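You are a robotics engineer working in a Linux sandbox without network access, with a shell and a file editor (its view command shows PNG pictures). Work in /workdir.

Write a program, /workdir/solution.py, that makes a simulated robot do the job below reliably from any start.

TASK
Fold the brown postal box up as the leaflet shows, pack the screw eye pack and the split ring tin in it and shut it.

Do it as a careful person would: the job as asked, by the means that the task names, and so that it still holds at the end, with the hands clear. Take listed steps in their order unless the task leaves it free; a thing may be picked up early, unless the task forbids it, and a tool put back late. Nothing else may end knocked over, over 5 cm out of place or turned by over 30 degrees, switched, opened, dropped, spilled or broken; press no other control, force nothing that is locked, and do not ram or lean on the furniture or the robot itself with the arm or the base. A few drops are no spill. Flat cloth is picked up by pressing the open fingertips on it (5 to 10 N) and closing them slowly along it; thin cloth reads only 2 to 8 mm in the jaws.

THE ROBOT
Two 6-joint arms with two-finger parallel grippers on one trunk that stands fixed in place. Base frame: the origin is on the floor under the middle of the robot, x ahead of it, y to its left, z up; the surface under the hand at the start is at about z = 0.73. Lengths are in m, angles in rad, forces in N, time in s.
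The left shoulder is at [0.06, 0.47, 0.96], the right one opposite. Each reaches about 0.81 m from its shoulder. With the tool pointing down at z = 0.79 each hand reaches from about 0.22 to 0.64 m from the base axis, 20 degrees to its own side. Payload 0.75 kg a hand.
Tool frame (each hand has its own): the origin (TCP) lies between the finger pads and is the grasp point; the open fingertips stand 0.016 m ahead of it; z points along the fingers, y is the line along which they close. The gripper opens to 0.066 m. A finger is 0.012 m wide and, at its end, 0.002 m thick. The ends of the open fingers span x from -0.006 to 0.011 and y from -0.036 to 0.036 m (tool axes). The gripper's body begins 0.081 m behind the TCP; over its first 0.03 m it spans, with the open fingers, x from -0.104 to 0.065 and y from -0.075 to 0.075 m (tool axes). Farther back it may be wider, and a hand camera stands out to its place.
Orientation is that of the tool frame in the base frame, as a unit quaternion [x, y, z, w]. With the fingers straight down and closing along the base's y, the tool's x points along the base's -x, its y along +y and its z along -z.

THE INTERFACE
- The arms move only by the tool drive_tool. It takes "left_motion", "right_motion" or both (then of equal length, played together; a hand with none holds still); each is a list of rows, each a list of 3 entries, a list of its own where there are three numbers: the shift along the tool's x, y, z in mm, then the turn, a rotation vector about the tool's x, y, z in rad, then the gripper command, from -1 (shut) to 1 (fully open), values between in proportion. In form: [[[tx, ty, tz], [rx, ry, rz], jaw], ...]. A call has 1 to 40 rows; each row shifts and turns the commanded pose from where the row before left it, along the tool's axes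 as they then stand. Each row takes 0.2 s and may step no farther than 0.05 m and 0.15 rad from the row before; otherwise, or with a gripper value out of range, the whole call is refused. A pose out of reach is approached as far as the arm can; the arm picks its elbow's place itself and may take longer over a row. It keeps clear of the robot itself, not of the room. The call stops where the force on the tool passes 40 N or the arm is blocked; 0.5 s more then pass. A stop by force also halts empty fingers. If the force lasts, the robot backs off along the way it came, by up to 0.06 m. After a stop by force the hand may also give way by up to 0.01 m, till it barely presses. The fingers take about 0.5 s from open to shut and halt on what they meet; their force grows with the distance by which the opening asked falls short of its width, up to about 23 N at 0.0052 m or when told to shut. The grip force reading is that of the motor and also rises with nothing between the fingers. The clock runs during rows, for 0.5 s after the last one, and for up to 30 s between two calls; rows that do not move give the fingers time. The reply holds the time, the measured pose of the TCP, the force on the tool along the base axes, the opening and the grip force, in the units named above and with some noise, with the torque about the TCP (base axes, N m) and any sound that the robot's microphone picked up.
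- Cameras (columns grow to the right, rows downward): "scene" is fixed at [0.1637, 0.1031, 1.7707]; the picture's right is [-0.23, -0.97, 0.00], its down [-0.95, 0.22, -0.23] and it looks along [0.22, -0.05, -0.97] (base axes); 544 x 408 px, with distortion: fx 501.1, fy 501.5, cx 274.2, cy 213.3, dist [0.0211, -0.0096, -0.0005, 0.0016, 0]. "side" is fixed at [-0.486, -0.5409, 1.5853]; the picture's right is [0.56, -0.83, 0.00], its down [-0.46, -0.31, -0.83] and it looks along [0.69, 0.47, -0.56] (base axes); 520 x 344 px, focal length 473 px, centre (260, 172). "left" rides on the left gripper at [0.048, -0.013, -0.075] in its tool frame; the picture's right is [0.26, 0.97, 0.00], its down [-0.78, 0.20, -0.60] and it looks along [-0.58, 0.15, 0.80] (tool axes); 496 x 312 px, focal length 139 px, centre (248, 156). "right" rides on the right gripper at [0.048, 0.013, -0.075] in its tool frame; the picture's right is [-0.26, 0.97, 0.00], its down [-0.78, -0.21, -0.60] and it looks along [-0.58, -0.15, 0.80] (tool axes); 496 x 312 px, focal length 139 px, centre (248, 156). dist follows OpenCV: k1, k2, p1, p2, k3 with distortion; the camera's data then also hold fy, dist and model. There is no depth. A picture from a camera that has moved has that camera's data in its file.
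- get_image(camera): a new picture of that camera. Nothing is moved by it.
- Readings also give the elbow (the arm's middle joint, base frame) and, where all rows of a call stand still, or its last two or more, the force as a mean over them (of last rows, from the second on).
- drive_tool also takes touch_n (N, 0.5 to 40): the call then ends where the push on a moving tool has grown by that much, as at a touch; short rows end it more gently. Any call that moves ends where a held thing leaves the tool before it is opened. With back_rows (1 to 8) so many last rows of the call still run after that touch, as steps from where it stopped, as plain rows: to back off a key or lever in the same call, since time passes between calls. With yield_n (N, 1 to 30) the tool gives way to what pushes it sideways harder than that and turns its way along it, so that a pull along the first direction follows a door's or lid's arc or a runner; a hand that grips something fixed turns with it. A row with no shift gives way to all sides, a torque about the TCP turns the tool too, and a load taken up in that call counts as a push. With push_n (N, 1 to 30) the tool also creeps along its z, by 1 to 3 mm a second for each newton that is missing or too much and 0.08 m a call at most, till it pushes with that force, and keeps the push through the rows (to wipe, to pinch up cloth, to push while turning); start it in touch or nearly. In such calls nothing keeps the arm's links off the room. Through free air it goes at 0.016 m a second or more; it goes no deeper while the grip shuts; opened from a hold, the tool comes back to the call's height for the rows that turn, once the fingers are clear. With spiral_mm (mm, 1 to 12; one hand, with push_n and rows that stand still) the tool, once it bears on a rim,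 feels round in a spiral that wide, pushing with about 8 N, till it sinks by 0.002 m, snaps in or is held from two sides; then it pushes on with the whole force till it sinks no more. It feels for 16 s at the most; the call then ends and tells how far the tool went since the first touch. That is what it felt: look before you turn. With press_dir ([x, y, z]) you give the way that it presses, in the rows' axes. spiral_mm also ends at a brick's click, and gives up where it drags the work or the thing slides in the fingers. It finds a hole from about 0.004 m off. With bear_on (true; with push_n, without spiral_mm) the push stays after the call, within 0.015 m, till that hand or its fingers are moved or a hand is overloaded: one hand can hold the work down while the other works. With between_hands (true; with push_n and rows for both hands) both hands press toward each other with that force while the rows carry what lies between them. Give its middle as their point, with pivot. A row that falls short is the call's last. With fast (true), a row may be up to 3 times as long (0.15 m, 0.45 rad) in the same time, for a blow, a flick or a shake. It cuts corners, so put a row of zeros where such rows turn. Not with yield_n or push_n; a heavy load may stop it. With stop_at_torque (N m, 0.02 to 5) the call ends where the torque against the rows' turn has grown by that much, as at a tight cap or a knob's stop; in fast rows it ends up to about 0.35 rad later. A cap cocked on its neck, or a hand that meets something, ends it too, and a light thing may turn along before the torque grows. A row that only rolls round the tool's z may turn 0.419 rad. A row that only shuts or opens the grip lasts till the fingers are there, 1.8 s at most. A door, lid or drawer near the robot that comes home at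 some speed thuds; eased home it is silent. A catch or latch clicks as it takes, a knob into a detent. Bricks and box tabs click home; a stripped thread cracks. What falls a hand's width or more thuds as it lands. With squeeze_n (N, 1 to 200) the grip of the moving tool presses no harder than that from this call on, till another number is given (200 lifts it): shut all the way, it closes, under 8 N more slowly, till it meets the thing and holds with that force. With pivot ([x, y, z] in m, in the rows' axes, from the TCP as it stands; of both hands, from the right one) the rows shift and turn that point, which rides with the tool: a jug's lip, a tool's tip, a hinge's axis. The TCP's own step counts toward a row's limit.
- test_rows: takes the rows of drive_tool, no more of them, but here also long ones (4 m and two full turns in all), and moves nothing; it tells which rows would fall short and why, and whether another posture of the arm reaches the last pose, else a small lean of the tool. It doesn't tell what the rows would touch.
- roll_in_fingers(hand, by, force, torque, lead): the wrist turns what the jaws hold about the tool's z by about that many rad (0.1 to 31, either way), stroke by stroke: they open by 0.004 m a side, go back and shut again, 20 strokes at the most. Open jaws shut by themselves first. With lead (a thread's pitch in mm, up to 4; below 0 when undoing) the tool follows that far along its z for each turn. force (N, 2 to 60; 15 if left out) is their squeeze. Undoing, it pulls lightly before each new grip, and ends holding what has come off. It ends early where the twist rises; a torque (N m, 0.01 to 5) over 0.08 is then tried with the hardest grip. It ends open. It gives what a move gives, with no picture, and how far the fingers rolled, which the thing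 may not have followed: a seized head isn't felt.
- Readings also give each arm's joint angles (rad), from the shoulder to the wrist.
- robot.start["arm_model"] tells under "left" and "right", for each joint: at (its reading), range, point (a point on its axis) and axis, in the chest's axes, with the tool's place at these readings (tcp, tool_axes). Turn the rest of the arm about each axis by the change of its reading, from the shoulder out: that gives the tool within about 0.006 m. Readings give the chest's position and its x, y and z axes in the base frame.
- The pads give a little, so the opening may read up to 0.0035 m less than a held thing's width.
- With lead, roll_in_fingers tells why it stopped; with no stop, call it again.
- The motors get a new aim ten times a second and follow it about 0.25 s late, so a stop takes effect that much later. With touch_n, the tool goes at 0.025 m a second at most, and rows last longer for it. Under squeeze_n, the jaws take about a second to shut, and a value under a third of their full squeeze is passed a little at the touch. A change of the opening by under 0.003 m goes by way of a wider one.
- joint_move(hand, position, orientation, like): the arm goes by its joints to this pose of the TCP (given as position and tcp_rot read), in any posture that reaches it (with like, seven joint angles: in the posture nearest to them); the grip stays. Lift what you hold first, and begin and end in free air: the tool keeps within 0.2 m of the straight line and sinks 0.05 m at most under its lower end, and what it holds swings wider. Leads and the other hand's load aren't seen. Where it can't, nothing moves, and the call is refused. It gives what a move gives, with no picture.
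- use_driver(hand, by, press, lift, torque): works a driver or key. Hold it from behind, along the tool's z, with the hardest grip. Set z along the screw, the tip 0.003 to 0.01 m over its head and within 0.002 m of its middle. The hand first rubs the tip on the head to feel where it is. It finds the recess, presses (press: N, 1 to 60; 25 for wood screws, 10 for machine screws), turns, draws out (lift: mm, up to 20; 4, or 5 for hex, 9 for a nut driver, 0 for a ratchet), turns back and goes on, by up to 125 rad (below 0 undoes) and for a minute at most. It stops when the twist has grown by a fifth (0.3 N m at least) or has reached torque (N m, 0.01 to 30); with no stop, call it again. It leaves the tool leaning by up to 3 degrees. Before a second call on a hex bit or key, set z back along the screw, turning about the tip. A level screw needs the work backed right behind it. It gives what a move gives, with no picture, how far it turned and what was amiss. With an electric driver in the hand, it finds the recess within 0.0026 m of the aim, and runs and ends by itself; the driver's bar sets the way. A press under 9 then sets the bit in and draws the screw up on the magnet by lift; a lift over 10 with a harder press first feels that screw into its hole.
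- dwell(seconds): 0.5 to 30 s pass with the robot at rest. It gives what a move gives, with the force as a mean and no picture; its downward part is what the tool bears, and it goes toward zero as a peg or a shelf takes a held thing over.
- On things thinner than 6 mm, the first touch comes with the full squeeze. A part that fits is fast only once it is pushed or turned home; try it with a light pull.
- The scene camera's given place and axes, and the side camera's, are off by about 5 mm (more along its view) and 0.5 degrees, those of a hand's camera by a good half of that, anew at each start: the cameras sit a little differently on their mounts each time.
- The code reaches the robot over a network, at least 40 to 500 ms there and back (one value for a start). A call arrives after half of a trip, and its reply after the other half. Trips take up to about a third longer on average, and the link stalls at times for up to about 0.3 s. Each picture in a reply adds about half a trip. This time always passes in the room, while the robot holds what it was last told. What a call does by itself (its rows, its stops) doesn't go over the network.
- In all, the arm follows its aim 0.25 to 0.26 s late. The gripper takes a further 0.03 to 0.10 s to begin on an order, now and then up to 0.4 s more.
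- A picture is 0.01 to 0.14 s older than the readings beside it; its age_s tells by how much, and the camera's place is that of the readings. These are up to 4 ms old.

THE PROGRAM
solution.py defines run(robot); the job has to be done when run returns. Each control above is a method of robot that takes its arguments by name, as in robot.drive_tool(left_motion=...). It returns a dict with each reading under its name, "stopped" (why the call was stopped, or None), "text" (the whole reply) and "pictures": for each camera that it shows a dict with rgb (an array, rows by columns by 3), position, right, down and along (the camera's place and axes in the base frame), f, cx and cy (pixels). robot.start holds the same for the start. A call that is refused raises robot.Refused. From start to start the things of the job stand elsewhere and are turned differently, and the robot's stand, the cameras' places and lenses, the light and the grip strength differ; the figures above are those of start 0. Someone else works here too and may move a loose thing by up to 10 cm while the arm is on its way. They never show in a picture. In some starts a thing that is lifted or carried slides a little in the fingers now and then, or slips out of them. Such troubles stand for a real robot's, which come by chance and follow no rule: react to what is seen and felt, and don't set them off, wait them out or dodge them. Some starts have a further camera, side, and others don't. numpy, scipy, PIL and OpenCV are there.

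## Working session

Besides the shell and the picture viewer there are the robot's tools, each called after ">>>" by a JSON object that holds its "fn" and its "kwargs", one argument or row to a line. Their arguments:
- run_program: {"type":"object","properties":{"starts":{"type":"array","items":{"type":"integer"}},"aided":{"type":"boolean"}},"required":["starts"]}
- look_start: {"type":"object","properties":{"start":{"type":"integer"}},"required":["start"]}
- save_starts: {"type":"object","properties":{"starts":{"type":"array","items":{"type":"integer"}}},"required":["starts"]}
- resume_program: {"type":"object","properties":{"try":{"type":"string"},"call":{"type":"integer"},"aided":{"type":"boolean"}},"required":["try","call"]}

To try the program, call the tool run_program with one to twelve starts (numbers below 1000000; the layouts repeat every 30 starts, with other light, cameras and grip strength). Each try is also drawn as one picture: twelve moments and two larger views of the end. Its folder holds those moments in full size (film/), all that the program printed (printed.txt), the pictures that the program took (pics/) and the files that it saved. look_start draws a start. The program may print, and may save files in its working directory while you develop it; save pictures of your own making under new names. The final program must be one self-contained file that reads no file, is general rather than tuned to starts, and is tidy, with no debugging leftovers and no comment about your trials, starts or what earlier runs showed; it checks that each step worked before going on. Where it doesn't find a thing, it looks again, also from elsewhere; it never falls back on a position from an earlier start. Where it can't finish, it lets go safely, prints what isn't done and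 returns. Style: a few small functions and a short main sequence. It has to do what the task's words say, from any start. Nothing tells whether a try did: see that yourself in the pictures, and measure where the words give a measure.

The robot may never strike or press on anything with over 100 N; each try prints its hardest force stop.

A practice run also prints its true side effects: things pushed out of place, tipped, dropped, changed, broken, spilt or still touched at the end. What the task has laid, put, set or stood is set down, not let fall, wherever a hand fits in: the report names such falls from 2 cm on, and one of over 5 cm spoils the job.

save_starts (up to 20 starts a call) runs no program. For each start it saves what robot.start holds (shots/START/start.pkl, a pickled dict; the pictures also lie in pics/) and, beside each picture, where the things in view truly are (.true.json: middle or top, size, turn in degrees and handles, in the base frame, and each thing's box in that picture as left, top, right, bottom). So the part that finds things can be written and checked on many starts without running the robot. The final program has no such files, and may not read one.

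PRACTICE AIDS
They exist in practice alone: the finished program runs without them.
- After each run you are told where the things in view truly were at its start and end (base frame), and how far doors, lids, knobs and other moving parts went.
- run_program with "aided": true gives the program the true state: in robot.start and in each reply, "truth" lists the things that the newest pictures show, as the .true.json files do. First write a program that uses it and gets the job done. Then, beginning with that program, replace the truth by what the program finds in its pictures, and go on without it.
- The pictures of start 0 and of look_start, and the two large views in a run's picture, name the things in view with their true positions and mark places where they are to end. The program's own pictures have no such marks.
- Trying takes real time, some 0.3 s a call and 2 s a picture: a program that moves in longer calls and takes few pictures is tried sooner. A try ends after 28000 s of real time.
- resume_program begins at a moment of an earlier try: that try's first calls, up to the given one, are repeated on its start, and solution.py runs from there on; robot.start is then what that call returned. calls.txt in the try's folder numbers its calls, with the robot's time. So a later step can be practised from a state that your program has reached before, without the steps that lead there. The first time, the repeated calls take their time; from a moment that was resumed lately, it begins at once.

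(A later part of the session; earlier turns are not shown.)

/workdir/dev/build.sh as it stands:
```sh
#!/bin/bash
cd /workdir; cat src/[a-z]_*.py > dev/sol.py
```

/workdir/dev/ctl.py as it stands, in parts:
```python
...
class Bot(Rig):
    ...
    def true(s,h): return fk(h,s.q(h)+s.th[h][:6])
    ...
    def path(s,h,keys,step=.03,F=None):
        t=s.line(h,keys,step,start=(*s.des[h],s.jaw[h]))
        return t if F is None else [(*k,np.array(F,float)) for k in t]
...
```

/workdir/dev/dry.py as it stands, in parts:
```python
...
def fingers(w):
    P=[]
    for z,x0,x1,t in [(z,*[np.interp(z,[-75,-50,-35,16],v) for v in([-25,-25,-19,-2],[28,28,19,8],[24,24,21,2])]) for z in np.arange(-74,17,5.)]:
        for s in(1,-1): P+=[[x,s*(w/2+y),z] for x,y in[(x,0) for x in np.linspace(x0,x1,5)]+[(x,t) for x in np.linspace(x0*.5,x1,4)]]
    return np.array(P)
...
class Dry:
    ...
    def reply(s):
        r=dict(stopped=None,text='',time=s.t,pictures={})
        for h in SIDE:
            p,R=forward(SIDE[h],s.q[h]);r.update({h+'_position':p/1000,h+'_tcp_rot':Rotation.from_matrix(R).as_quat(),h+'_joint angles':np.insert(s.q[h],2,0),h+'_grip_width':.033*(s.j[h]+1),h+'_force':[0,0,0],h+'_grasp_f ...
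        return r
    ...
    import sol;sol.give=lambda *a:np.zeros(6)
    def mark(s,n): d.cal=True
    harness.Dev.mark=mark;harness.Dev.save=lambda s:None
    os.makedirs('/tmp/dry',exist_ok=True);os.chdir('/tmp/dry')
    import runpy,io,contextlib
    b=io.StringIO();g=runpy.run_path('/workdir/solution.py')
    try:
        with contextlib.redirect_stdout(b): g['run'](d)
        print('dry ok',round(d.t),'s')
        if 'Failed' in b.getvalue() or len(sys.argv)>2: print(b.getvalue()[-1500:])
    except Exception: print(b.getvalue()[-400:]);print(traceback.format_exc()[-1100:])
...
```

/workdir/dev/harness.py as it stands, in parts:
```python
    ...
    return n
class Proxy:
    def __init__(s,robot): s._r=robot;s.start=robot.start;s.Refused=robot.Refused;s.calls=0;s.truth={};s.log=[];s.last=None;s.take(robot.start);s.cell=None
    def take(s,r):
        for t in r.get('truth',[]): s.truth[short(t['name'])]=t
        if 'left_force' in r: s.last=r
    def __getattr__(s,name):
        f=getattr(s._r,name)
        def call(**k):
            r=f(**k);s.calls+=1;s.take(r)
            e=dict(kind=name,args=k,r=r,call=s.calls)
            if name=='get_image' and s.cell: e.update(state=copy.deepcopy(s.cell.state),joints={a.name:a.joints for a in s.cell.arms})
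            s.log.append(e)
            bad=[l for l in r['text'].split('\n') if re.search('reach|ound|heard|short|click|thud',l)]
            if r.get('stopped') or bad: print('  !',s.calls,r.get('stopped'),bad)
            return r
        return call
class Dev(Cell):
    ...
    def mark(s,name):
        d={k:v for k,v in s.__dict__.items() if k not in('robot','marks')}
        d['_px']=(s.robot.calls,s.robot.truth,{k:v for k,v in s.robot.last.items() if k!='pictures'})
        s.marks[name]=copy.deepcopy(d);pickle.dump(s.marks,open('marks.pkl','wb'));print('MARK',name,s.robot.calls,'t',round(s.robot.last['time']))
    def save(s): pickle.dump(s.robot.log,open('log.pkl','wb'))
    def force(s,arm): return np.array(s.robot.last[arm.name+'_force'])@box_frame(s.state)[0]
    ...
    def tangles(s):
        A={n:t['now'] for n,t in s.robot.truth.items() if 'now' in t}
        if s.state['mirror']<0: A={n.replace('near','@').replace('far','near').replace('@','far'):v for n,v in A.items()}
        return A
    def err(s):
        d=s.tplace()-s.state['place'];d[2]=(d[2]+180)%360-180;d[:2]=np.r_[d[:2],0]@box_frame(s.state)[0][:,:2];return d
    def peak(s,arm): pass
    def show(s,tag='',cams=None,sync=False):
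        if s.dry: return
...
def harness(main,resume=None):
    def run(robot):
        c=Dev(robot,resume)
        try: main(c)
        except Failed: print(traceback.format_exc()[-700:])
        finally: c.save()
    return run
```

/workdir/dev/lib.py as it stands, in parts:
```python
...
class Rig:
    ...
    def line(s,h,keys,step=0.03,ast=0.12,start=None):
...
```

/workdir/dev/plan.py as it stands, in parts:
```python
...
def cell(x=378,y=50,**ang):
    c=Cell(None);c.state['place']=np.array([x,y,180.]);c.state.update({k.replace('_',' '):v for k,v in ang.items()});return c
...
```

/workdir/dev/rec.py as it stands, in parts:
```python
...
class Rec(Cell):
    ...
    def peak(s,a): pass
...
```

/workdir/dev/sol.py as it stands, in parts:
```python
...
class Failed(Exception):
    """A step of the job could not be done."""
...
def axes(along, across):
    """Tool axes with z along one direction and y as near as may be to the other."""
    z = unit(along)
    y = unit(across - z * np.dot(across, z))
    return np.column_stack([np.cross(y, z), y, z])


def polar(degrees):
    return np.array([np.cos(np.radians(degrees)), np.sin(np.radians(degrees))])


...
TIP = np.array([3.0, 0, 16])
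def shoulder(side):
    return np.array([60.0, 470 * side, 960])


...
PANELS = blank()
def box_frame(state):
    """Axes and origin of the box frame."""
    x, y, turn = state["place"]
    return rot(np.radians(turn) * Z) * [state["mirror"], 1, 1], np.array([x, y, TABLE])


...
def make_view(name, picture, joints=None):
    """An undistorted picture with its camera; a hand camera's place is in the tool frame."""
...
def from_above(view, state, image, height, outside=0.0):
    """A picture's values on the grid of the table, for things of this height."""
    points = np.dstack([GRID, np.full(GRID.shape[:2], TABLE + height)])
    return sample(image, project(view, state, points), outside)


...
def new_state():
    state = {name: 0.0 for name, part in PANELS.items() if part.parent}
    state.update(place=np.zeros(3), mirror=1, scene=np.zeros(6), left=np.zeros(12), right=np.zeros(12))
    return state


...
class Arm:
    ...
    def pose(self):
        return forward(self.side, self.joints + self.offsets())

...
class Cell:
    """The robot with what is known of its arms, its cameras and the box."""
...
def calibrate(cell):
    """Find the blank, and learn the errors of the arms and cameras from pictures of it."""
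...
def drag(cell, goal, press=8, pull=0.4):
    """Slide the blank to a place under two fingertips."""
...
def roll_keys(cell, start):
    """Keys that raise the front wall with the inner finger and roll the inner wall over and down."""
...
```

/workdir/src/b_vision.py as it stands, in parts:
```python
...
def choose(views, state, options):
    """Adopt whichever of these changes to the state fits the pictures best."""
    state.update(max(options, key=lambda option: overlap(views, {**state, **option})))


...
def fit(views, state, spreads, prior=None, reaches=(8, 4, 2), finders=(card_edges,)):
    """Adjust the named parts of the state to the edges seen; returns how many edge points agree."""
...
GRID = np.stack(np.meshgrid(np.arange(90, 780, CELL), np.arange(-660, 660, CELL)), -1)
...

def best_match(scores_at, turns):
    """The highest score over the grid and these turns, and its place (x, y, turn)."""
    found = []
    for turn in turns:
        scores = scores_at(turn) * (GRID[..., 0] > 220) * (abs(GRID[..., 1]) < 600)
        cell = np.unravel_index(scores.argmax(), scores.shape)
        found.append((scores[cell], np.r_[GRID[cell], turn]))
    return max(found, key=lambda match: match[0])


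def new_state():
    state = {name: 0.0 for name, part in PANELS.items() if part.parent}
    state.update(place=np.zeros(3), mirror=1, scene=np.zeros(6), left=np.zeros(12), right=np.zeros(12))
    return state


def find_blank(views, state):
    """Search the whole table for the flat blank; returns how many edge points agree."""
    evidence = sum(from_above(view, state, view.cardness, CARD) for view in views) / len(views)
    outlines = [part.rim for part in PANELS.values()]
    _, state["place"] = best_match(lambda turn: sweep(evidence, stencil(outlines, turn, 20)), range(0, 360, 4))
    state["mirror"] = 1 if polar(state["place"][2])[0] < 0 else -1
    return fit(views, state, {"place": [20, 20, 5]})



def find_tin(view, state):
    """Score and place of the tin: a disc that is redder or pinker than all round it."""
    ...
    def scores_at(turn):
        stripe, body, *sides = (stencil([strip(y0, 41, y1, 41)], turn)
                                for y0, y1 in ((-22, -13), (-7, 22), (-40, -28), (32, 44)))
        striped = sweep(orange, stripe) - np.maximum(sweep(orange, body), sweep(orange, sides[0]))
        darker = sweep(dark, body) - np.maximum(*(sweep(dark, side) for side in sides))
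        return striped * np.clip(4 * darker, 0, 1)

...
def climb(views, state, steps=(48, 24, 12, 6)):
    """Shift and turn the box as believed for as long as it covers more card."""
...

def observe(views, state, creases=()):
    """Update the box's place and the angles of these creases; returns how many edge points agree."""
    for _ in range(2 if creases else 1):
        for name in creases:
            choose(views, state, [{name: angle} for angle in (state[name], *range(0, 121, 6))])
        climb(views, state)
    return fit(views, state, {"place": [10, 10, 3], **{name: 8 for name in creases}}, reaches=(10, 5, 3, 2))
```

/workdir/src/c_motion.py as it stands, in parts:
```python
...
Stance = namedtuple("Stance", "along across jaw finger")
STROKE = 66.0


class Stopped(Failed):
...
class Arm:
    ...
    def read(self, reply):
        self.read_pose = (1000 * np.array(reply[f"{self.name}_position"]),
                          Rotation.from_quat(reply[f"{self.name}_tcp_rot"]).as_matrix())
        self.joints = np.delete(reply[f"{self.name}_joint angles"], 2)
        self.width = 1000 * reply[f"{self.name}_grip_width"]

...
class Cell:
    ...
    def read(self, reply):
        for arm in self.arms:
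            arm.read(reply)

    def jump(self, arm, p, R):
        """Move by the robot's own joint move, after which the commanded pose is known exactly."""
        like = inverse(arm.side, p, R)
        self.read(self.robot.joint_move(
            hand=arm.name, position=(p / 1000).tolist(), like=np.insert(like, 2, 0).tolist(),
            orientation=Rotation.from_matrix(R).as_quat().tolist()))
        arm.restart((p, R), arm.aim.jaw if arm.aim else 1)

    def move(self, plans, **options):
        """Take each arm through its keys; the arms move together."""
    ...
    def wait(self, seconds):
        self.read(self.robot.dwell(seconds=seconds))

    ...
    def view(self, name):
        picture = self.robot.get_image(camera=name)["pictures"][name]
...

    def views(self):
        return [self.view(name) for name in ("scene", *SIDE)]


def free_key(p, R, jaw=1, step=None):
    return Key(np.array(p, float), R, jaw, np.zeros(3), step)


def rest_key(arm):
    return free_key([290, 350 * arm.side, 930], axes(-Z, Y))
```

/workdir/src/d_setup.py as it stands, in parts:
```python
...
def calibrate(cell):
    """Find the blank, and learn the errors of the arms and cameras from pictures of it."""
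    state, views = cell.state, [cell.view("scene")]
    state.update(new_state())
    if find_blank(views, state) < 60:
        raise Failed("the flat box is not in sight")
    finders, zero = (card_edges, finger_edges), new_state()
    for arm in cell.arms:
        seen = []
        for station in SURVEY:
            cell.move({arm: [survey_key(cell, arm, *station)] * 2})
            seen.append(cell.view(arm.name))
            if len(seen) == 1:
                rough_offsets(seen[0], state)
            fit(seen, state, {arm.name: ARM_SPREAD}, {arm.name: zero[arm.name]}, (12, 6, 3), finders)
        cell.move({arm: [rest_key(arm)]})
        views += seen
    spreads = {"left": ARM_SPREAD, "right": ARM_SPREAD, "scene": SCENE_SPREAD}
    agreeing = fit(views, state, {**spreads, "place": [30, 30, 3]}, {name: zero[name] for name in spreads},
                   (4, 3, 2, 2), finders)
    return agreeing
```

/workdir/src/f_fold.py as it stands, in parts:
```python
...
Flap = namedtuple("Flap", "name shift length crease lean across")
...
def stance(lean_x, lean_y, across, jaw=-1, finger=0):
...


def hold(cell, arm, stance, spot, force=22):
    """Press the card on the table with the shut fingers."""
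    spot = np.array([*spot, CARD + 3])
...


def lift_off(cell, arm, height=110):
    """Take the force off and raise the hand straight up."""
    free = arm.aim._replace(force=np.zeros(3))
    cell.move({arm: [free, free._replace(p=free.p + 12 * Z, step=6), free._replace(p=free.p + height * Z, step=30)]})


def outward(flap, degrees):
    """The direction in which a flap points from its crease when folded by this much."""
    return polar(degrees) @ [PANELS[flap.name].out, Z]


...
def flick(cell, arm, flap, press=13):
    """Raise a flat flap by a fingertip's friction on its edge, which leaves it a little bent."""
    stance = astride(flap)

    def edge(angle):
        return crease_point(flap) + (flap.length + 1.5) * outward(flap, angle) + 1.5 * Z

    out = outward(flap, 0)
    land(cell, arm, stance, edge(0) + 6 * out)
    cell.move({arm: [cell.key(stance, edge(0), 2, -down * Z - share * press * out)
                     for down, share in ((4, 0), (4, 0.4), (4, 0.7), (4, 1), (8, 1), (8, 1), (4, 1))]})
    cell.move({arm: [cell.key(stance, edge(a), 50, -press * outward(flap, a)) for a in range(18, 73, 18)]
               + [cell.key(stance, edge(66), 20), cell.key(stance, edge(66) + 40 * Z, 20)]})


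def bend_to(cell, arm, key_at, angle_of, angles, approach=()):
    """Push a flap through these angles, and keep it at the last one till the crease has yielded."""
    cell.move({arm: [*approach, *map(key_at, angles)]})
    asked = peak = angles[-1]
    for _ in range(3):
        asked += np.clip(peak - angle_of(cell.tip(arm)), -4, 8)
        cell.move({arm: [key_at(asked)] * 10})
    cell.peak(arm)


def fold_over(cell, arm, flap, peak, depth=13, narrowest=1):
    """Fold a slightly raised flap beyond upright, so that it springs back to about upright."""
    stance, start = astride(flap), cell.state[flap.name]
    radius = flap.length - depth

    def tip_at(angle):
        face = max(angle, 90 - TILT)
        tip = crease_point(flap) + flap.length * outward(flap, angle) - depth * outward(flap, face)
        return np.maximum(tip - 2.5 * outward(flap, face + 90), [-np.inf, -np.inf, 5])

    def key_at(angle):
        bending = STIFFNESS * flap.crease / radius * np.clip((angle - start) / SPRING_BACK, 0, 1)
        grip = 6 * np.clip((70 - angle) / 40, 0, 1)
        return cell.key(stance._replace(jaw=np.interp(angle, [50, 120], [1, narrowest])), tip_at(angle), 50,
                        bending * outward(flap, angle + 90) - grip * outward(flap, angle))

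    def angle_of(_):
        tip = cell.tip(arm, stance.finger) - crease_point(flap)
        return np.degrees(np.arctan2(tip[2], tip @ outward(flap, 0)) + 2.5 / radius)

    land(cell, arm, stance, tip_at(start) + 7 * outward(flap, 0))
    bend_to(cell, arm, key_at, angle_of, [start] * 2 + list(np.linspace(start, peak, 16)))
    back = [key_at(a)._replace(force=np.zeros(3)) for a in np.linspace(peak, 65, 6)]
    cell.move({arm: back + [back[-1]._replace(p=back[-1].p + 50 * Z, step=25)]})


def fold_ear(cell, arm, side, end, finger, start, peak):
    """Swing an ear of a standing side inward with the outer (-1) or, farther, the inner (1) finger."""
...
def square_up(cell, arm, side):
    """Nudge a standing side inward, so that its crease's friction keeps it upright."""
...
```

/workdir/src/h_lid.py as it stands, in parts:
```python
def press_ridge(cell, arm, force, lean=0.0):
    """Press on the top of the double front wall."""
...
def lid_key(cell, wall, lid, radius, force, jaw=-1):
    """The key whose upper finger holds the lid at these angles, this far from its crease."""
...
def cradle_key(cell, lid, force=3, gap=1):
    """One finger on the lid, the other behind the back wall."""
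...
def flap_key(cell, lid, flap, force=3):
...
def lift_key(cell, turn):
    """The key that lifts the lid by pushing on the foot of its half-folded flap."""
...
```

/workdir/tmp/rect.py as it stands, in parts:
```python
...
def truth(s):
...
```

```bash
cd /workdir; cat runs/038_start21/printed.txt | cut -c1-170; cat runs/039_start21/printed.txt | cut -c1-170; cat runs/041_start21/printed.txt | cut -c1-170; cat tmp/ap.py tmp/mkset.py
```

```text
flick fs=12 | off [-0.3 -7.   1.3] tilt 0
fold fbe=-11 fs=86 | off [-0.3 -7.   2.3] tilt 0
dragged fbe=-11 ffe=-11 fs=86 | off [-5.6 -5.7  0.5] tilt 0
flick fbe=-11 ffe=-11 fs=85 ns=2 | off [-6.6 -5.8 -0.5] tilt 0
flick fbe=-11 ffe=-11 fs=85 ns=26 | off [-8.6 -6.9 -1.5] tilt 0
fold fbe=-11 ffe=-11 fs=85 nbe=-31 nfe=-31 ns=91 | off [-8.6 -5.9 -1.5] tilt 0
dragged fbe=-11 ffe=-11 fs=85 nbe=-31 nfe=-31 ns=90 | off [-4.9 -4.8  0.5] tilt 0
MARK sides 92 t 170
ear fbe=-11 ffe=-11 fs=84 nbe=90 nfe=-31 ns=81 | off [-5.9 -3.9  0.5] tilt 0
ear fbe=86 ffe=-11 fs=80 nbe=90 nfe=-31 ns=81 | off [-5.9 -3.9  0.5] tilt 0
MARK ears1 125 t 249
ear fbe=86 ffe=-11 fs=80 nbe=90 nfe=88 ns=80 | off [-5.5 -5.5  0.6] tilt 0
ear fbe=86 ffe=85 fs=81 nbe=89 nfe=88 ns=80 | off [-5.5 -5.5  0.6] tilt 0
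square fbe=86 ffe=85 fs=86 nbe=89 nfe=88 ns=92 | off [-5.5 -5.5  0.6] tilt 0
MARK ears-1 163 t 340
flick fbe=86 ffe=85 fs=86 nbe=90 nfe=88 ns=92 | off [-4.6 -4.7  0.4] tilt 0
MARK flick 170 t 357
17 [  5.5 -14.3  77.3] 62 [ 8.8 -9.5  1.9] [0, 0, 0, 92, 86, 88, 85]
20 [  2.5 -27.1  72.1] 59 [-10.2  12.2  -4.1] [0, 0, 0, 92, 86, 88, 85]
22 [  1.5 -26.9  60.1] 64 [0.3 1.3 3.5] [0, 0, 0, 92, 86, 88, 85]
24 [  0.6 -31.1  40.7] 56 [ 8.6 -8.7  2.6] [0, 0, 0, 92, 86, 88, 85]
26 [ -1.8 -39.3  24.4] 46 [-0.6  0.9  3.9] [0, 0, 0, 92, 86, 88, 85]
28 [ -1.7 -47.3  10. ] 30 [-0.9  1.3  3.4] [0, 0, 0, 92, 86, 88, 85]
30 [  1.  -59.2   4.2] 11 [-9.7 10.4 -4.7] [0, 0, 0, 92, 86, 88, 85]
MARK down 185 t 372
pinch [  1.1 -66.2   3.5] 0 [-4.2  4.6  4.9] [0, 0, 0, 92, 86, 88, 85]
MARK pinch 187 t 374
flick fbe=86 ffe=85 fs=86 fw=1 nbe=89 nfe=88 ns=92 | off [-5.6 -4.7  0.4] tilt 0
flick fbe=86 ffe=85 fs=86 fw=21 nbe=89 nfe=88 ns=92 wt=6 | off [-5.6 -3.7  0.4] tilt 0
MARK flick 176 t 366
17 [  2.6 -11.4  82.3] 62 [ 5.9 -9.7  3.9] [90, 58, 13, 92, 86, 90, 92]
20 [  2.4 -23.1  79.6] 59 [-7.6 10.1 -0.1] [85, 64, 12, 92, 86, 90, 89]
22 [  2.  -21.4  64.6] 64 [-1.   1.8  6.9] [84, 82, 14, 92, 87, 89, 89]
24 [  1.6 -23.8  49.5] 56 [10.  -7.7  9.4] [83, 81, 36, 91, 90, 89, 89]
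26 [  1.2 -32.   26.4] 45 [ 3.6 -1.7  4.1] [89, 94, 56, 91, 90, 90, 90]
28 [  0.2 -39.7  15.4] 30 [-2.   4.3  6.2] [89, 96, 64, 91, 90, 90, 90]
30 [  0.8 -46.2  15.2] 19 [-6.4 10.1  3. ] [89, 81, 87, 91, 90, 90, 90]
MARK down 191 t 381
pinch [ -0.  -57.1  14.7] 8 [ 5.8 -5.8 16. ] [90, 71, 109, 91, 90, 90, 90]
MARK pinch 193 t 383
  ! 212 None ['heard: click, click']
[  0.  -63.4  63.3] [ 2.4 -1.8 23.9]
ridge fbe=86 ffe=90 fs=89 fw=90 iw=91 nbe=89 nfe=90 ns=91 wt=88 | off [-5.5 -4.   0.4] tilt 0
MARK ridge 216 t 409
drag fbe=86 ffe=90 fs=89 fw=90 iw=92 nbe=89 nfe=90 ns=91 wt=88 | off [-2.7 -4.7  0.8] tilt 0
MARK drag 224 t 421
flick fbe=86 ffe=90 fs=89 fw=90 iw=92 nbe=89 nfe=90 ns=91 nearwing=2 wt=88 | off [ 1.3 -5.7  3.8] tilt 0
flick fbe=86 ffe=90 fs=89 fw=90 iw=92 nbe=89 nfe=90 ns=91 nearwing=24 wt=88 | off [ 4.3 -4.7  4.8] tilt 0
near wing fbe=86 ffe=90 fs=89 fw=90 iw=92 nbe=89 nfe=90 ns=91 nearwing=95 wt=88 | off [ 4.3 -4.7  4.8] tilt 0
MARK near 251 t 472
drag fbe=86 ffe=90 fs=89 fw=90 iw=92 nbe=89 nfe=90 ns=91 nearwing=95 wt=88 | off [-3.6 -4.9  0.6] tilt 0
MARK drag2 259 t 482
flick fbe=86 ffe=90 fs=89 farwing=13 fw=90 iw=92 nbe=89 nfe=90 ns=91 nearwing=95 wt=88 | off [-1.5 -2.  -0.4] tilt 0
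far wing fbe=86 ffe=90 fs=89 farwing=98 fw=90 iw=92 nbe=89 nfe=90 ns=91 nearwing=95 wt=88 | off [-1.5 -2.  -0.4] tilt 0
MARK far 280 t 528
flick fbe=85 ffe=90 fs=89 farwing=98 flap=11 fw=90 iw=92 nbe=89 nfe=90 ns=91 nearwing=95 wt=88 | off [-4.1 -5.1  0.4] tilt 0
flap fbe=85 ffe=90 fs=89 farwing=98 flap=100 fw=90 iw=92 nbe=89 nfe=90 ns=91 nearwing=95 wt=88 | off [-1.1 -8.1  2.4] tilt 0
MARK flap 301 t 575
import sys,pickle,copy,time; sys.path.insert(0,'/workdir/dev')
from harness import *
S=pickle.load(open('tmp/set.pkl','rb'));rng=np.random.default_rng(0);kick=float(sys.argv[1])
for o in S:
    st=copy.deepcopy(o['state']);V=[make_view(*p) for p in o['pics']]
    names=[n for n,v in o['A'].items() if abs(v-st[n])>1.5 and not('ear' in n.split()[-1] and v<0) and n!='wall top']
    if o['run']=='040': st.update(o['A']);names=[]
    if o['run']=='038' and o['call']==168: names=['front wall']
    st['place']=st['place']+kick*np.r_[polar(rng.uniform(0,360)),rng.uniform(-.15,.15)]
    t=time.time();n=observe(V,st,names);d=o['place']-st['place'];d[2]=(d[2]+180)%360-180
    print(o['run'],o['call'],n,d,' '.join(f"{k}:{o['A'][k]:.0f}/{st[k]:.0f}" for k in names),f'{time.time()-t:.1f}s')
import sys,pickle,glob,copy; sys.path.insert(0,'/workdir/dev')
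from harness import *
out=[]
for r in sorted(glob.glob('runs/0[2-9]*/log.pkl')):
    if int(r[5:8])<24: continue
    L=pickle.load(open(r,'rb'));i=0;prev=None
    while i<len(L)-2:
        tri=L[i:i+3]
        if [e['args'].get('camera') for e in tri]!=['scene','left','right'] or 'state' not in tri[0]: i+=1;continue
        i+=3
        if prev==tri[0]['call']-1: prev=tri[2]['call'];continue
        prev=tri[2]['call'];T={}
        for e in tri:
            for t in e['r'].get('truth',[]): T[short(t['name'])]=t
        A={n:t['now'] for n,t in T.items() if 'now' in t}
        if 'box' not in T: continue
        P=[(e['args']['camera'],e['r']['pictures'][e['args']['camera']],e['joints'].get(e['args']['camera'])) for e in tri]
        out.append(dict(run=r[5:8],call=tri[0]['call'],state=tri[0]['state'],A=A,pics=P,place=np.r_[np.array(T['box']['centre'][:2])*1000,T['box']['yaw']]))
pickle.dump(out,open('tmp/set.pkl','wb'));print(len(out))
for o in out: print(o['run'],o['call'],{n:round(v) for n,v in o['A'].items() if abs(v-o['state'][n])>1.5})
```

```bash
cd /workdir; cat > tmp/lay.py <<'E'
import json,numpy as np
names=set()
for s in range(30):
    T={}
    for cam in('scene','left','right','side'):
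        try: tr=json.load(open(f'shots/{s}/pics/000_{cam}.true.json'))['things']
        except Exception: continue
        for t in tr: T[t['name']]=t
    names|=set(T)
    f=lambda n:(np.round(np.array(T[n]['centre'][:2])*1000).astype(int).tolist(),int(T[n]['yaw'])) if n in T else None
    print(s,f('brown postal box'),f('screw eye pack'),f('split ring tin')[0],[(n,f(n),T[n].get('size')) for n in T if 'box' not in n and 'pack' not in n and 'tin' not in n])
print([n for n in names if 'box' not in n])
E
python3 tmp/lay.py; cat tmp/t_leaf.py | head -30
```

```text
0 ([361, 2], 156) ([524, 358], -108) [426, -312] []
1 ([377, 70], 143) ([389, 380], 12) [360, -341] []
2 ([422, 3], -169) ([512, 301], 114) [315, -342] []
3 ([346, -12], 147) ([490, 289], -160) [265, -452] []
4 ([376, 18], 156) ([290, 317], 154) [355, -351] []
5 ([357, 70], 168) ([509, 510], 95) [528, -200] []
6 ([445, 43], -177) ([574, 325], 117) [596, -470] []
7 ([466, 82], 153) ([556, 329], -127) [505, -369] []
8 ([371, -5], -168) ([432, 257], -32) [485, -409] []
9 ([456, 118], 165) ([575, 368], 87) [418, -327] []
10 ([409, 73], 163) ([305, 428], 178) [472, -349] []
11 ([427, 125], 162) ([395, 385], -117) [399, -333] []
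12 ([355, 42], 156) ([463, 329], -134) [540, -373] []
13 ([408, 139], 149) ([413, 425], 171) [419, -308] []
14 ([314, -60], -30) ([464, 271], -25) [422, -434] []
15 ([296, 157], -158) ([447, 468], 174) [457, -283] []
16 ([477, 19], 176) ([443, 464], 44) [621, -257] []
17 ([456, -148], -176) ([603, 249], -59) [592, -484] []
18 ([344, 38], 141) ([530, 330], -1) [502, -263] []
19 ([368, -52], -159) ([452, 212], -67) [489, -520] []
20 ([361, 4], -160) ([416, 246], 157) [346, -395] []
21 ([380, 53], -175) ([415, 415], 89) [426, -306] []
22 ([383, -65], -165) ([539, 360], 12) [407, -507] []
23 ([408, -35], 178) ([581, 319], 157) [571, -411] []
24 ([362, 104], -147) ([473, 420], 161) [381, -340] []
25 ([398, 70], 170) ([562, 374], 75) [381, -452] []
26 ([352, 9], 170) ([525, 376], -55) [424, -403] []
27 ([371, -42], 163) ([517, 419], 68) [284, -363] []
28 ([433, -140], 23) ([499, 270], 83) [386, -368] []
29 ([350, 151], -167) ([274, 394], -147) [427, -341] []
['split ring tin', 'screw eye pack']
import sys,pickle; sys.path.insert(0,'/workdir/dev')
from sol import *
from PIL import Image,ImageDraw
M=Image.new('RGB',(5*300,6*150))
for s in range(30):
    st=pickle.load(open(f'shots/{s}/start.pkl','rb'));S=new_state();v=make_view('scene',st['pictures']['scene'])
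    im=from_above(v,S,v.rgb,0)[::-1].transpose(1,0,2)[::-1]   # up = +x, right = -y
    im=Image.fromarray(np.clip(im*1.2,0,255).astype(np.uint8));d=ImageDraw.Draw(im)
    for x,c in((550,'red'),(590,'yellow')): r=(896-x)/4;d.line([(137,r),(237,r)],fill=c)
    im=im.crop((37,35,337,185));ImageDraw.Draw(im).text((2,2),str(s),fill='white');M.paste(im,((s%5)*300,(s//5)*150))
M.save('tmp/m.png')
```

```bash
cd /workdir; cat > tmp/t_leaf2.py <<'E'
import sys,pickle,json; sys.path.insert(0,'/workdir/dev')
from sol import *
from PIL import Image,ImageDraw
L=[17,16,6,23,5,9,2,28,7,18,3,12];M=Image.new('RGB',(3*440,4*230))
for i,s in enumerate(L):
    st=pickle.load(open(f'shots/{s}/start.pkl','rb'));S=new_state();v=make_view('scene',st['pictures']['scene'])
    im=from_above(v,S,v.rgb,0)[::-1].transpose(1,0,2)[::-1]
    im=Image.fromarray(np.clip(im*1.3,0,255).astype(np.uint8));d=ImageDraw.Draw(im);d.text((2,2),str(s),fill='white')
    for y in(-200,200): d.line([((660-y)/3,0),((660-y)/3,60)],fill='cyan')
    d.line([(150,(780-550)/3),(290,(780-550)/3)],fill='red')
    M.paste(im,((i%3)*440,(i//3)*230))
M.save('tmp/m.png')
E
python3 tmp/t_leaf2.py
```

```text
(no output)
```

View /workdir/tmp/m.png

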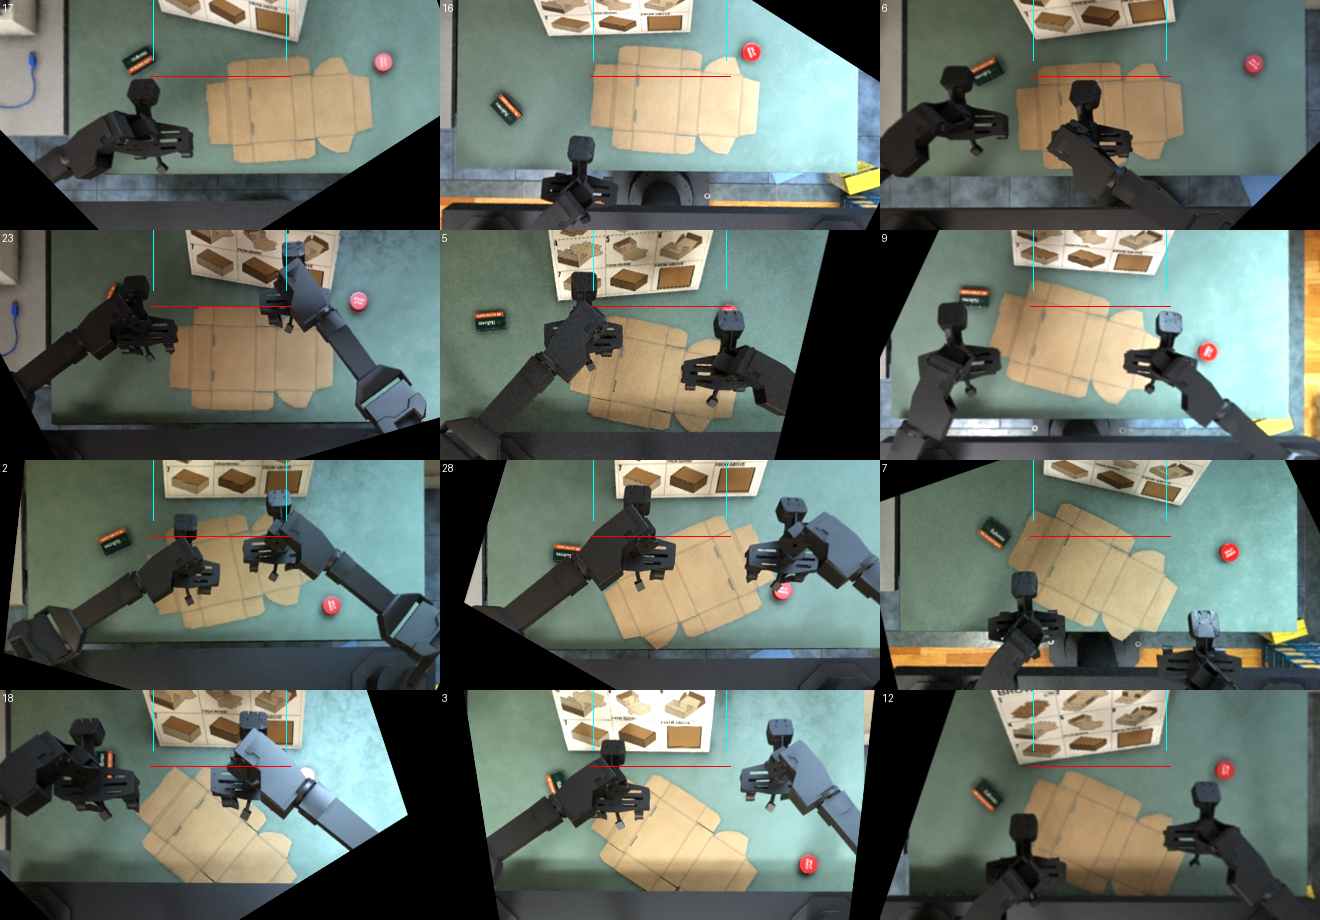

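```bash
cd /workdir; python3 - <<'E'
import re
p='src/b_vision.py';s=open(p).read()
old=s[s.index('def best_match'):s.index('def new_state')]
new='''def best_match(scores_at, turns):
    """The highest score over the grid and these turns, and its place (x, y, turn)."""
    on_table = (GRID[..., 0] > 220) & (abs(GRID[..., 1]) < 620)
    turn = max(turns, key=lambda turn: scores_at(turn)[on_table].max())
    scores = scores_at(turn) * on_table
    near = np.linalg.norm(GRID - GRID[np.unravel_index(scores.argmax(), scores.shape)], axis=-1) < 10
    weights = np.maximum(scores[near] - 0.9 * scores.max(), 1e-9)
    return scores.max(), np.r_[np.average(GRID[near], 0, weights), turn]


'''
s=s.replace(old,new)
s=s[:s.index('def observe')]+'''def observe(views, state, creases=()):
    """Update the box's place and the angles of these creases; returns how many edge points agree."""
    climb(views, state)
    for _ in range(2 if creases else 0):
        for name in creases:
            choose(views, state, [{name: angle} for angle in (state[name], *range(0, 121, 6))])
        climb(views, state, (6,))
    return fit(views, state, {"place": [10, 10, 3], **{name: 8 for name in creases}}, reaches=(10, 5, 3, 2))


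def search_round(views, state):
    """Look for the box all round the place where it was."""
    options = []
    for shift in np.ndindex(3, 3, 3):
        trial = {**state, "place": state["place"] + (np.array(shift) - 1) * [80, 80, 25]}
        climb(views, trial, (24, 12))
        options.append({"place": trial["place"]})
    choose(views, state, options)


'''
s=s.replace('[20, 20, 5]})\n\n\n\n','[20, 20, 5]})\n\n\n')
open(p,'w').write(s)

p='src/c_motion.py';s=open(p).read()
s=s.replace('''        for arm in self.arms:
            arm.read(reply)
''','''        self.sounds += reply.get("heard") or ""
        for arm in self.arms:
            arm.read(reply)
''')
s=s.replace('''        return [self.view(name) for name in ("scene", *SIDE)]
''','''        return [self.view(name) for name in ("scene", *SIDE)]

    def look(self, *creases):
        """Find the box and the angles of these creases in new pictures, which are returned."""
        views = self.views()
        if observe(views, self.state, creases) < SEEN:
            search_round(views, self.state)
            if observe(views, self.state, creases) < SEEN:
                raise Failed("the box is not in sight")
        return views
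''')
s=s.replace('STROKE = 66.0\n','STROKE = 66.0\nSEEN = 110  # edge points that must agree for the box to count as found\n')
s=s.rstrip()+'''


def shifted(cell, key, shift, step=None):
    """A key moved in the box frame, and exerting no force."""
    return key._replace(p=key.p + box_frame(cell.state)[0] @ shift, step=step, force=np.zeros(3))


def retire(cell):
    """Take the force off, raise the hands straight up and move them out of the way."""
    for arm in cell.arms:
        free = shifted(cell, arm.aim, 0 * Z)
        rise = TABLE + 140 - free.p[2]
        if rise > 15:
            cell.move({arm: [free, shifted(cell, free, 12 * Z, 6), shifted(cell, free, rise * Z, 30)]})
    cell.move({arm: [rest_key(arm)] for arm in cell.arms})


'''
open(p,'w').write(s)
p='src/f_fold.py';s=open(p).read()
s=s.replace("    cell.peak(arm)\n","")
s=s[:s.index('def lift_off')]+s[s.index('def outward'):]
open(p,'w').write(s)
E
cat > src/i_items.py <<'E'
# ------------------------------------------------------------------------------------ packing

# A thing to pack: its width in the jaws, whether they must take it across, and its place in the box.
Item = namedtuple("Item", "name find width oblong spot")
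PACK = Item("screw eye pack", find_pack, 48, True, (-32, 6, CARD))
TIN = Item("split ring tin", find_tin, 54, False, (33, 6, CARD))
LOOKOUTS = [(290, 350, 930), (380, 230, 960), (400, 500, 920)]
GRIP_HEIGHT = 4.5
SURE = 0.5  # the score from which a thing counts as found


def level(degrees):
    return np.r_[polar(degrees), 0]


def bearing(arm, point):
    """The direction and the distance of a point from the arm's shoulder, seen from above."""
    x, y = point[:2] - shoulder(arm.side)[:2]
    return np.degrees(np.arctan2(y, x)), np.hypot(x, y)


def facing(arm, point, line=None):
    """The hand's heading at a point: away from its shoulder, or the like way along a line."""
    away, _ = bearing(arm, point)
    return away if line is None else away + (line - away + 90) % 180 - 90


def grip_key(point, heading, lean, jaw, rise=0, step=None):
    """The key with the fingers round a thing that lies at this point, or this far above it."""
    R = axes(polar(lean) @ [-Z, level(heading)], level(heading + 90))
    return free_key(point + (GRIP_HEIGHT + rise) * Z - R @ TIP, R, jaw, step)


def locate(cell, item):
    """The place (x, y, turn) of a thing, looked for from one lookout after another."""
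    for lookout in LOOKOUTS:
        cell.move({arm: [free_key(np.multiply(lookout, [1, arm.side, 1]), axes(-Z, Y))] for arm in cell.arms})
        score, place = max((item.find(view, cell.state) for view in cell.views()), key=lambda match: match[0])
        if score > SURE:
            return place
    raise Failed(f"the {item.name} is not in sight")


def holds(arm, item):
    return abs(arm.width - item.width + 2) < 5


def pick(cell, item, place):
    """Take hold of a thing, following it by the hand's camera; returns the arm and the hand's lean."""
    arm = cell.arms[int(place[1] < 0)]

    def key(jaw, rise=0, step=None):
        point = np.r_[place[:2], TABLE]
        return grip_key(point, facing(arm, point, place[2] if item.oblong else None), lean, jaw, rise, step)

    for _ in range(4):
        lean = np.clip((bearing(arm, place)[1] - 540) / 4, 0, 25)
        cell.move({arm: [key(1, 85)] * 2})
        before, (score, place) = place, item.find(cell.view(arm.name), cell.state)
        if score < SURE:
            break
        if np.linalg.norm((place - before)[:2]) < 15:
            cell.move({arm: [key(1, 30, 20), key(1, 22, 8), key(1, 0, 6), key(1)]})
            cell.move({arm: [key(-1)] * 3}, squeeze_n=200)
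            if holds(arm, item):
                return arm, lean
            cell.move({arm: [key(1)] * 2})
            raise Failed(f"the fingers missed the {item.name}")
    raise Failed(f"the {item.name} is not where it was seen")


def carry(cell, item, place, goal, height, line=None):
    """Pick a thing up, take it to the goal at this height and set it down, lengthwise along a line."""
    arm, lean = pick(cell, item, place)
    heading, ajar = facing(arm, goal, line), (item.width + 7) / (STROKE / 2) - 1

    def key(jaw, rise=0, step=None):
        return grip_key(goal, heading, lean, jaw, rise, step)

    cell.move({arm: [shifted(cell, arm.aim, height * Z, 15), key(-1, height, 25), key(-1, height)]})
    if not holds(arm, item):
        raise Failed(f"the {item.name} slipped out of the fingers")
    cell.move({arm: [key(-1, 10, 15), key(-1, 0, 4), key(-1)._replace(force=-3 * Z)]})
    if not holds(arm, item):
        raise Failed(f"the {item.name} slipped out of the fingers")
    cell.move({arm: [key(ajar)] * 3 + [key(ajar, 20, 7), key(ajar, 110, 20)]})


def clear_away(cell, item):
    """Move a thing to the table's side if it lies where the box is to be folded."""
    place = locate(cell, item)
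    if abs(place[1]) < 400:
        carry(cell, item, place, np.array([420, np.sign(place[1]) * 480, TABLE]), 14)


def in_box(cell, place):
    frame, origin = box_frame(cell.state)
    return (abs((place[:2] - origin[:2]) @ frame[:2, :2]) < [70, 40]).all()


def pack(cell, item):
    place = locate(cell, item)
    if not in_box(cell, place):
        frame, origin = box_frame(cell.state)
        carry(cell, item, place, origin + frame @ item.spot, 80, cell.state["place"][2] + 90)
        retire(cell)
        if not in_box(cell, locate(cell, item)):
            raise Failed(f"the {item.name} is not in the box")


E
cat > src/j_job.py <<'E'
# ---------------------------------------------------------------------------------- the steps

def get_ready(cell):
    for arm in cell.arms:
        cell.jump(arm, *rest_key(arm)[:2])
    calibrate(cell)


def bring(cell, x, y, turn):
    """Slide the box to where both hands can work on it."""
    mirror = cell.state["mirror"]
    goal = np.array([x, mirror * y, 90 + mirror * (turn - 90)], float)
    for _ in range(4):
        off = goal - cell.state["place"]
        if np.linalg.norm(off[:2]) < 9 and abs((off[2] + 180) % 360 - 180) < 3.5:
            return
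        drag(cell, goal)
        retire(cell)
        cell.look()
    raise Failed("the box does not slide into place")


def loosen(cell, arm, flap):
    """Flick a flat flap till it stands clear of the table."""
    for _ in range(5):
        if cell.state[flap.name] >= 8:
            return
        flick(cell, arm, flap)
        cell.look(flap.name)
    raise Failed(f"the {flap.name} does not come off the table")


def fold_side(cell, flap, spot):
    hold(cell, cell.back, stance(0, -0.6, level(150)), spot)
    loosen(cell, cell.front, flap)
    fold_over(cell, cell.front, flap, 152)


def fold_ears(cell, end):
    """Fold both ears at the lid's end (1) or at the front (-1) inward."""
    arm, holder = (cell.back, cell.front)[::end]
    hold(cell, holder, stance(0, 0.6 * end, level(90 - 60 * end)), (0, -45 * end), 15)
    for name, side in (("near", 1), ("far", -1)):
        fold_ear(cell, arm, side, end, -1, -48, 115)
        fold_ear(cell, arm, side, end, 1, 25, 152)
        cell.state[f"{name} {'back' if end > 0 else 'front'} ear"] = 87
    if end < 0:
        for side in (1, -1):
            square_up(cell, arm, side)


def roll_front(cell):
    """Raise the front wall, roll the inner wall over the ears and pinch the two together."""
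    arm = cell.front
    hold(cell, cell.back, stance(0, -1.05, level(120)), (0, 25), 24)
    loosen(cell, arm, Flap("front wall", 0, 123, 190, 0, -Y))
    keys = roll_keys(cell, cell.state["front wall"])
    cell.move({arm: [shifted(cell, keys[0], [0, -14, 90]), shifted(cell, keys[0], -14 * Y, 20)]})
    cell.move({arm: keys}, squeeze_n=200)
    cell.state.update({"front wall": 90, "wall top": 85, "inner wall": 95})
    cell.move({arm: [keys[-1]._replace(jaw=-1)] * 4})
    for width in (12, 0, 16, 30):
        cell.move({arm: [shifted(cell, keys[-1], 0 * Z)._replace(jaw=2 * width / STROKE - 1)] * 3})


def lock_tabs(cell):
    """Press the double wall down till both its tabs have clicked into the base."""
    if cell.sounds.count("click") < 2:
        press_ridge(cell, cell.front, 24)
    if cell.sounds.count("click") < 2:
        raise Failed("the tabs have not clicked home")


def fold_on_lid(cell, flap, holding, spot, peak):
    hold(cell, cell.front, holding, spot)
    loosen(cell, cell.back, flap)
    fold_over(cell, cell.back, flap, peak, narrowest=-0.2)


def raise_lid(cell):
    """Lift the lid off the table, stand the back wall up and cradle both in the open fingers."""
    arm, first = cell.back, lift_key(cell, 0)
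    cell.move({arm: [shifted(cell, first, [0, 40, 80]), shifted(cell, first, 25 * Y, 20), first._replace(step=5)]
               + [lift_key(cell, turn) for turn in [*np.linspace(0, 75, 14), *[75] * 10]]})
    cell.move({arm: [shifted(cell, lift_key(cell, turn), 0 * Z, 30) for turn in np.linspace(75, 10, 7)]
               + [shifted(cell, first, [0, 10, 5], 20)]})
    path = [*np.linspace((8, 8, 95, 0), (88, 30, 80, 1.5), 14), (90, 36, 70, 2), (90, 42, 60, 2), (90, 47, 48, 2)]
    cell.move({arm: [lid_key(cell, *point) for point in path]
               + [cradle_key(cell, lid, 3, gap) for lid, gap in ((47, 13), (54, 10), (54, 1), (54, 1))]})


def shut(cell):
    """Close the lid while the other hand bends the flap in behind the front wall."""
    front, back = cell.front, cell.back
    press_ridge(cell, front, 20, 1)
    raise_lid(cell)
    before = flap_key(cell, 54, 60)
    cell.move({front: [shifted(cell, key, shift, step) for key, shift, step in (
        (front.aim, [0, 0, 0], None), (front.aim, [0, -30, 10], 10), (front.aim, [0, -50, 50], 20),
        (before, [0, -30, 20], 20), (before, [0, -5, 10], 20))]})
    cell.move({front: [flap_key(cell, 54, flap, force) for flap, force in np.linspace((60, 0), (114, 3), 8)]})
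    lids = np.linspace(54, 74, 8)
    cell.move({front: [flap_key(cell, lid, 114) for lid in lids], back: [cradle_key(cell, lid) for lid in lids]})
    cell.move({front: [shifted(cell, front.aim, [0, -15, 3], 5), shifted(cell, front.aim, [0, -50, 40], 20)]})
    cell.move({back: [cradle_key(cell, lid, 4) for lid in (77, 81, 85, 88, 90, 90)]})
    cell.move({back: [cradle_key(cell, 90, 10)] * 3})
    cell.wait(5)
    cell.move({back: [shifted(cell, back.aim, shift, step) for shift, step in (
        ([0, 0, 0], None), ([0, 8, 8], 2), ([0, 60, 100], 15))]})
    cell.state.update({"back wall": 89, "lid": 91, "flap": 88})


# A step: what it is for, where the box must lie for it, what is done, and the range in which each
# crease that it folds must be seen afterward.
Step = namedtuple("Step", "name place act creases")
STEPS = [
    Step("find the flat box", None, get_ready, {}),
    Step("make room beside the pack", None, lambda cell: clear_away(cell, PACK), {}),
    Step("make room beside the tin", None, lambda cell: clear_away(cell, TIN), {}),
    Step("fold up the far side", (375, 50, 180), lambda cell: fold_side(
        cell, Flap("far side", 0, 59, 126, 0.6, -X), (45, 25)), {"far side": (75, 105)}),
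    Step("fold up the near side", (418, 0, 174), lambda cell: fold_side(
        cell, Flap("near side", 0, 59, 126, 0.4, -X), (-45, 25)), {"near side": (75, 105)}),
    Step("fold in the back ears", (385, 20, 180), lambda cell: fold_ears(cell, 1), {}),
    Step("fold in the front ears", (385, 20, 180), lambda cell: fold_ears(cell, -1), {}),
    Step("roll the front wall over", (385, 20, 180), roll_front, {"front wall": (75, 105)}),
    Step("lock the front wall's tabs", None, lock_tabs, {}),
    Step("fold up the near wing", (408, 120, 180), lambda cell: fold_on_lid(
        cell, Flap("near wing", 205, 51.4, 110, -0.7, X), stance(-0.3, 0.7, X), (-30, 188), 158),
        {"near wing": (82, 115)}),
    Step("fold up the far wing", (385, 110, 180), lambda cell: fold_on_lid(
        cell, Flap("far wing", 205, 51.4, 110, -0.5, X), stance(-0.4, 0.5, level(75)), (22, 195), 158),
        {"far wing": (82, 115)}),
    Step("fold up the flap", (385, 110, 180), lambda cell: fold_on_lid(
        cell, Flap("flap", -15, 51, 175, 0.3, Y), stance(-0.9, 0.5, level(165)), (10, 178), 105),
        {"flap": (45, 85)}),
    Step("pack the screw eye pack", (375, 10, 180), lambda cell: pack(cell, PACK), {}),
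    Step("pack the split ring tin", None, lambda cell: pack(cell, TIN), {}),
    Step("shut the lid", None, shut, {"back wall": (80, 100), "lid": (80, 105)})]


def attempt(cell, step):
    """Try a step once; returns what went wrong, if anything."""
    try:
        try:
            if step.place:
                bring(cell, *step.place)
            step.act(cell)
        finally:
            retire(cell)
            cell.look(*step.creases)
    except (Failed, cell.robot.Refused) as trouble:
        return str(trouble)
    for name, (low, high) in step.creases.items():
        if not low <= cell.state[name] <= high:
            return f"the {name} stands at {cell.state[name]:.0f} degrees"
    return None


E
grep -n "lift_off" src/*.py; tail -c 200 src/h_lid.py | cat -A | tail -3
```

```text
  tip = lid_point(0.47 * turn, 0.53 * turn, 122.5) + 10 * rising(turn + 64) - 2 * rising(turn + 154)$
    return cell.key(stance(0, -0.93, -Y, -1, 1), tip, 30, min(2, turn / 10) * rising(turn + 154))$
$
```

```bash
cd /workdir; df -h . | tail -1; du -sh runs; ls runs/046_start21/pics | head -5; python3 - <<'E'
p='src/f_fold.py';s=open(p).read()
s=s.replace('''cell.key(stance, edge(66) + 40 * Z, 20)]})
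''','''cell.key(stance, edge(66) + 40 * Z, 20)]})
    cell.state[flap.name] = 12
''')
s=s.replace('''back[-1].p + 50 * Z, step=25)]})
''','''back[-1].p + 50 * Z, step=25)]})
    cell.state[flap.name] = 0.58 * peak
''')
open(p,'w').write(s)
p='src/d_setup.py';s=open(p).read()
s=s.replace('''    return agreeing
''','''    measured = state["place"]
    cell.look()
    if agreeing < 1000 or np.linalg.norm((state["place"] - measured) * [1, 1, 3]) > 8:
        raise Failed("the pictures of the flat box do not agree")
''')
open(p,'w').write(s)

p='dev/harness.py';s=open(p).read()
s=s.replace("if r.get('stopped') or bad: print('  !',s.calls,r.get('stopped'),bad)","if r.get('stopped') or bad: log('  !',s.calls,r.get('stopped'),bad)")
s=s.replace("class Proxy:","""def log(*a):
    if Dev.dry: print(*a)
    else:
        with open('log.txt','a') as f: print(*a,file=f)
def abbr(n): return ''.join(w[0] for w in n.split()) if ' ' in n and 'wing' not in n else n.replace(' ','')
class Proxy:""")
s=s.replace("pickle.dump(s.marks,open('marks.pkl','wb'));print('MARK',name,s.robot.calls,'t',round(s.robot.last['time']))","pickle.dump(s.marks,open('marks.pkl','wb'));log('MARK',name,'call',s.robot.calls,'t',round(s.robot.last['time']))")
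s=s.replace("    def peak(s,arm): pass\n","""    def look(s,*cr):
        try: V=Cell.look(s,*cr)
        except Failed: log('  look FAILED',s.robot.calls);raise
        if not s.dry and 'box' in s.robot.truth:
            A=s.tangles();old=getattr(s,'shown',{});s.shown=A
            log('  look',s.robot.calls,s.state['place'].round(),'off',s.err(),' '.join(f"{abbr(n)}={A.get(n,-99):.0f}"+(f"/{s.state[n]:.0f}" if n in cr else '') for n in PANELS if n in cr or abs(A.get(n,0)-old.get(n,0))>2),*(['TILT',s.robot.truth['box']['tilt']] if s.robot.truth['box']['tilt']>1 else []))
        return V
""")
s+='''
_pick,_locate=sol.pick,sol.locate
def titem(c,item):
    t=c.robot.truth.get(item.name);return np.r_[np.array(t['centre'])*1000-[0,0,730],t['yaw'],t['tilt']] if t else None
def locate(c,item):
    p=_locate(c,item);log('  locate',c.robot.calls,item.name,p,titem(c,item));return p
def pick(c,item,place):
    r=_pick(c,item,place);log('  pick',c.robot.calls,'w',round(r[0].width,1),'tip',r[0].pose()[0]+r[0].pose()[1]@TIP-[0,0,730],titem(c,item));return r
sol.locate,sol.pick=locate,pick
def job(first=0,last=99,tries=3):
    def main(c):
        for i,step in enumerate(sol.STEPS):
            if not first<=i<=last: continue
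            for t in range(tries):
                log(f'[{i}]',step.name);tr=sol.attempt(c,step)
                if tr is None: break
                log('  TROUBLE',tr)
            else: print('failed at',i,tr);return
            c.mark(i+1)
        if not c.dry and 'box' in c.robot.truth: log('END',' '.join(f'{abbr(n)}={v:.0f}' for n,v in sorted(c.tangles().items())))
        print('done')
    return main
'''
s=s.replace("except Failed: print(traceback.format_exc()[-700:])","except Exception: print(traceback.format_exc()[-700:])")
open(p,'w').write(s)

p='dev/dry.py';s=open(p).read()
s=s.replace("r=dict(stopped=None,text='',time=s.t,pictures={})","r=dict(stopped=None,text='',time=s.t,pictures={},heard='click')")
s=s.replace("    def mark(s,n): d.cal=True\n","""    def mark(s,n): d.cal=True
    sol.holds=lambda *a:True
    where={t['name']:np.r_[np.array(t['centre'][:2])*1000,t['yaw']] for cam in('scene','left','right') for t in json.load(open(f'/workdir/shots/{sys.argv[1]}/pics/000_{cam}.true.json'))['things']}
    sol.PACK=sol.PACK._replace(find=lambda v,s:(1,where['screw eye pack']));sol.TIN=sol.TIN._replace(find=lambda v,s:(1,where['split ring tin']))
    _carry=sol.carry
    def carry(c,item,place,goal,h,line=None): _carry(c,item,place,goal,h,line);where[item.name]=np.r_[goal[:2],line if line is not None else 0]
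    sol.carry=carry
""")
s=s.replace("if 'Failed' in b.getvalue() or len(sys.argv)>2","if 'Failed' in b.getvalue() or 'TROUBLE' in b.getvalue() or 'Error' in b.getvalue() or len(sys.argv)>2")
open(p,'w').write(s)
E
cat > solution.py <<'E'
import sys; sys.path.insert(0,'/workdir/dev')
from harness import *
run=harness(job())
E
time python3 dev/dry.py 21
```

```text
/dev/vda        252G  2.3G   79G   3% /
719M	runs
361_scene.json
361_scene.png
363_scene.json
363_scene.png
365_scene.jsonTraceback (most recent call last):
  File "/workdir/dev/dry.py", line 78, in <module>
    where={t['name']:np.r_[np.array(t['centre'][:2])*1000,t['yaw']] for cam in('scene','left','right') for t in json.load(open(f'/workdir/shots/{sys.argv[1]}/pics/000_{cam}.true.json'))['things']}
                                    ~^^^^^^^^^^
KeyError: 'centre'

real	0m0.495s
user	0m0.608s
sys	0m0.045s
```

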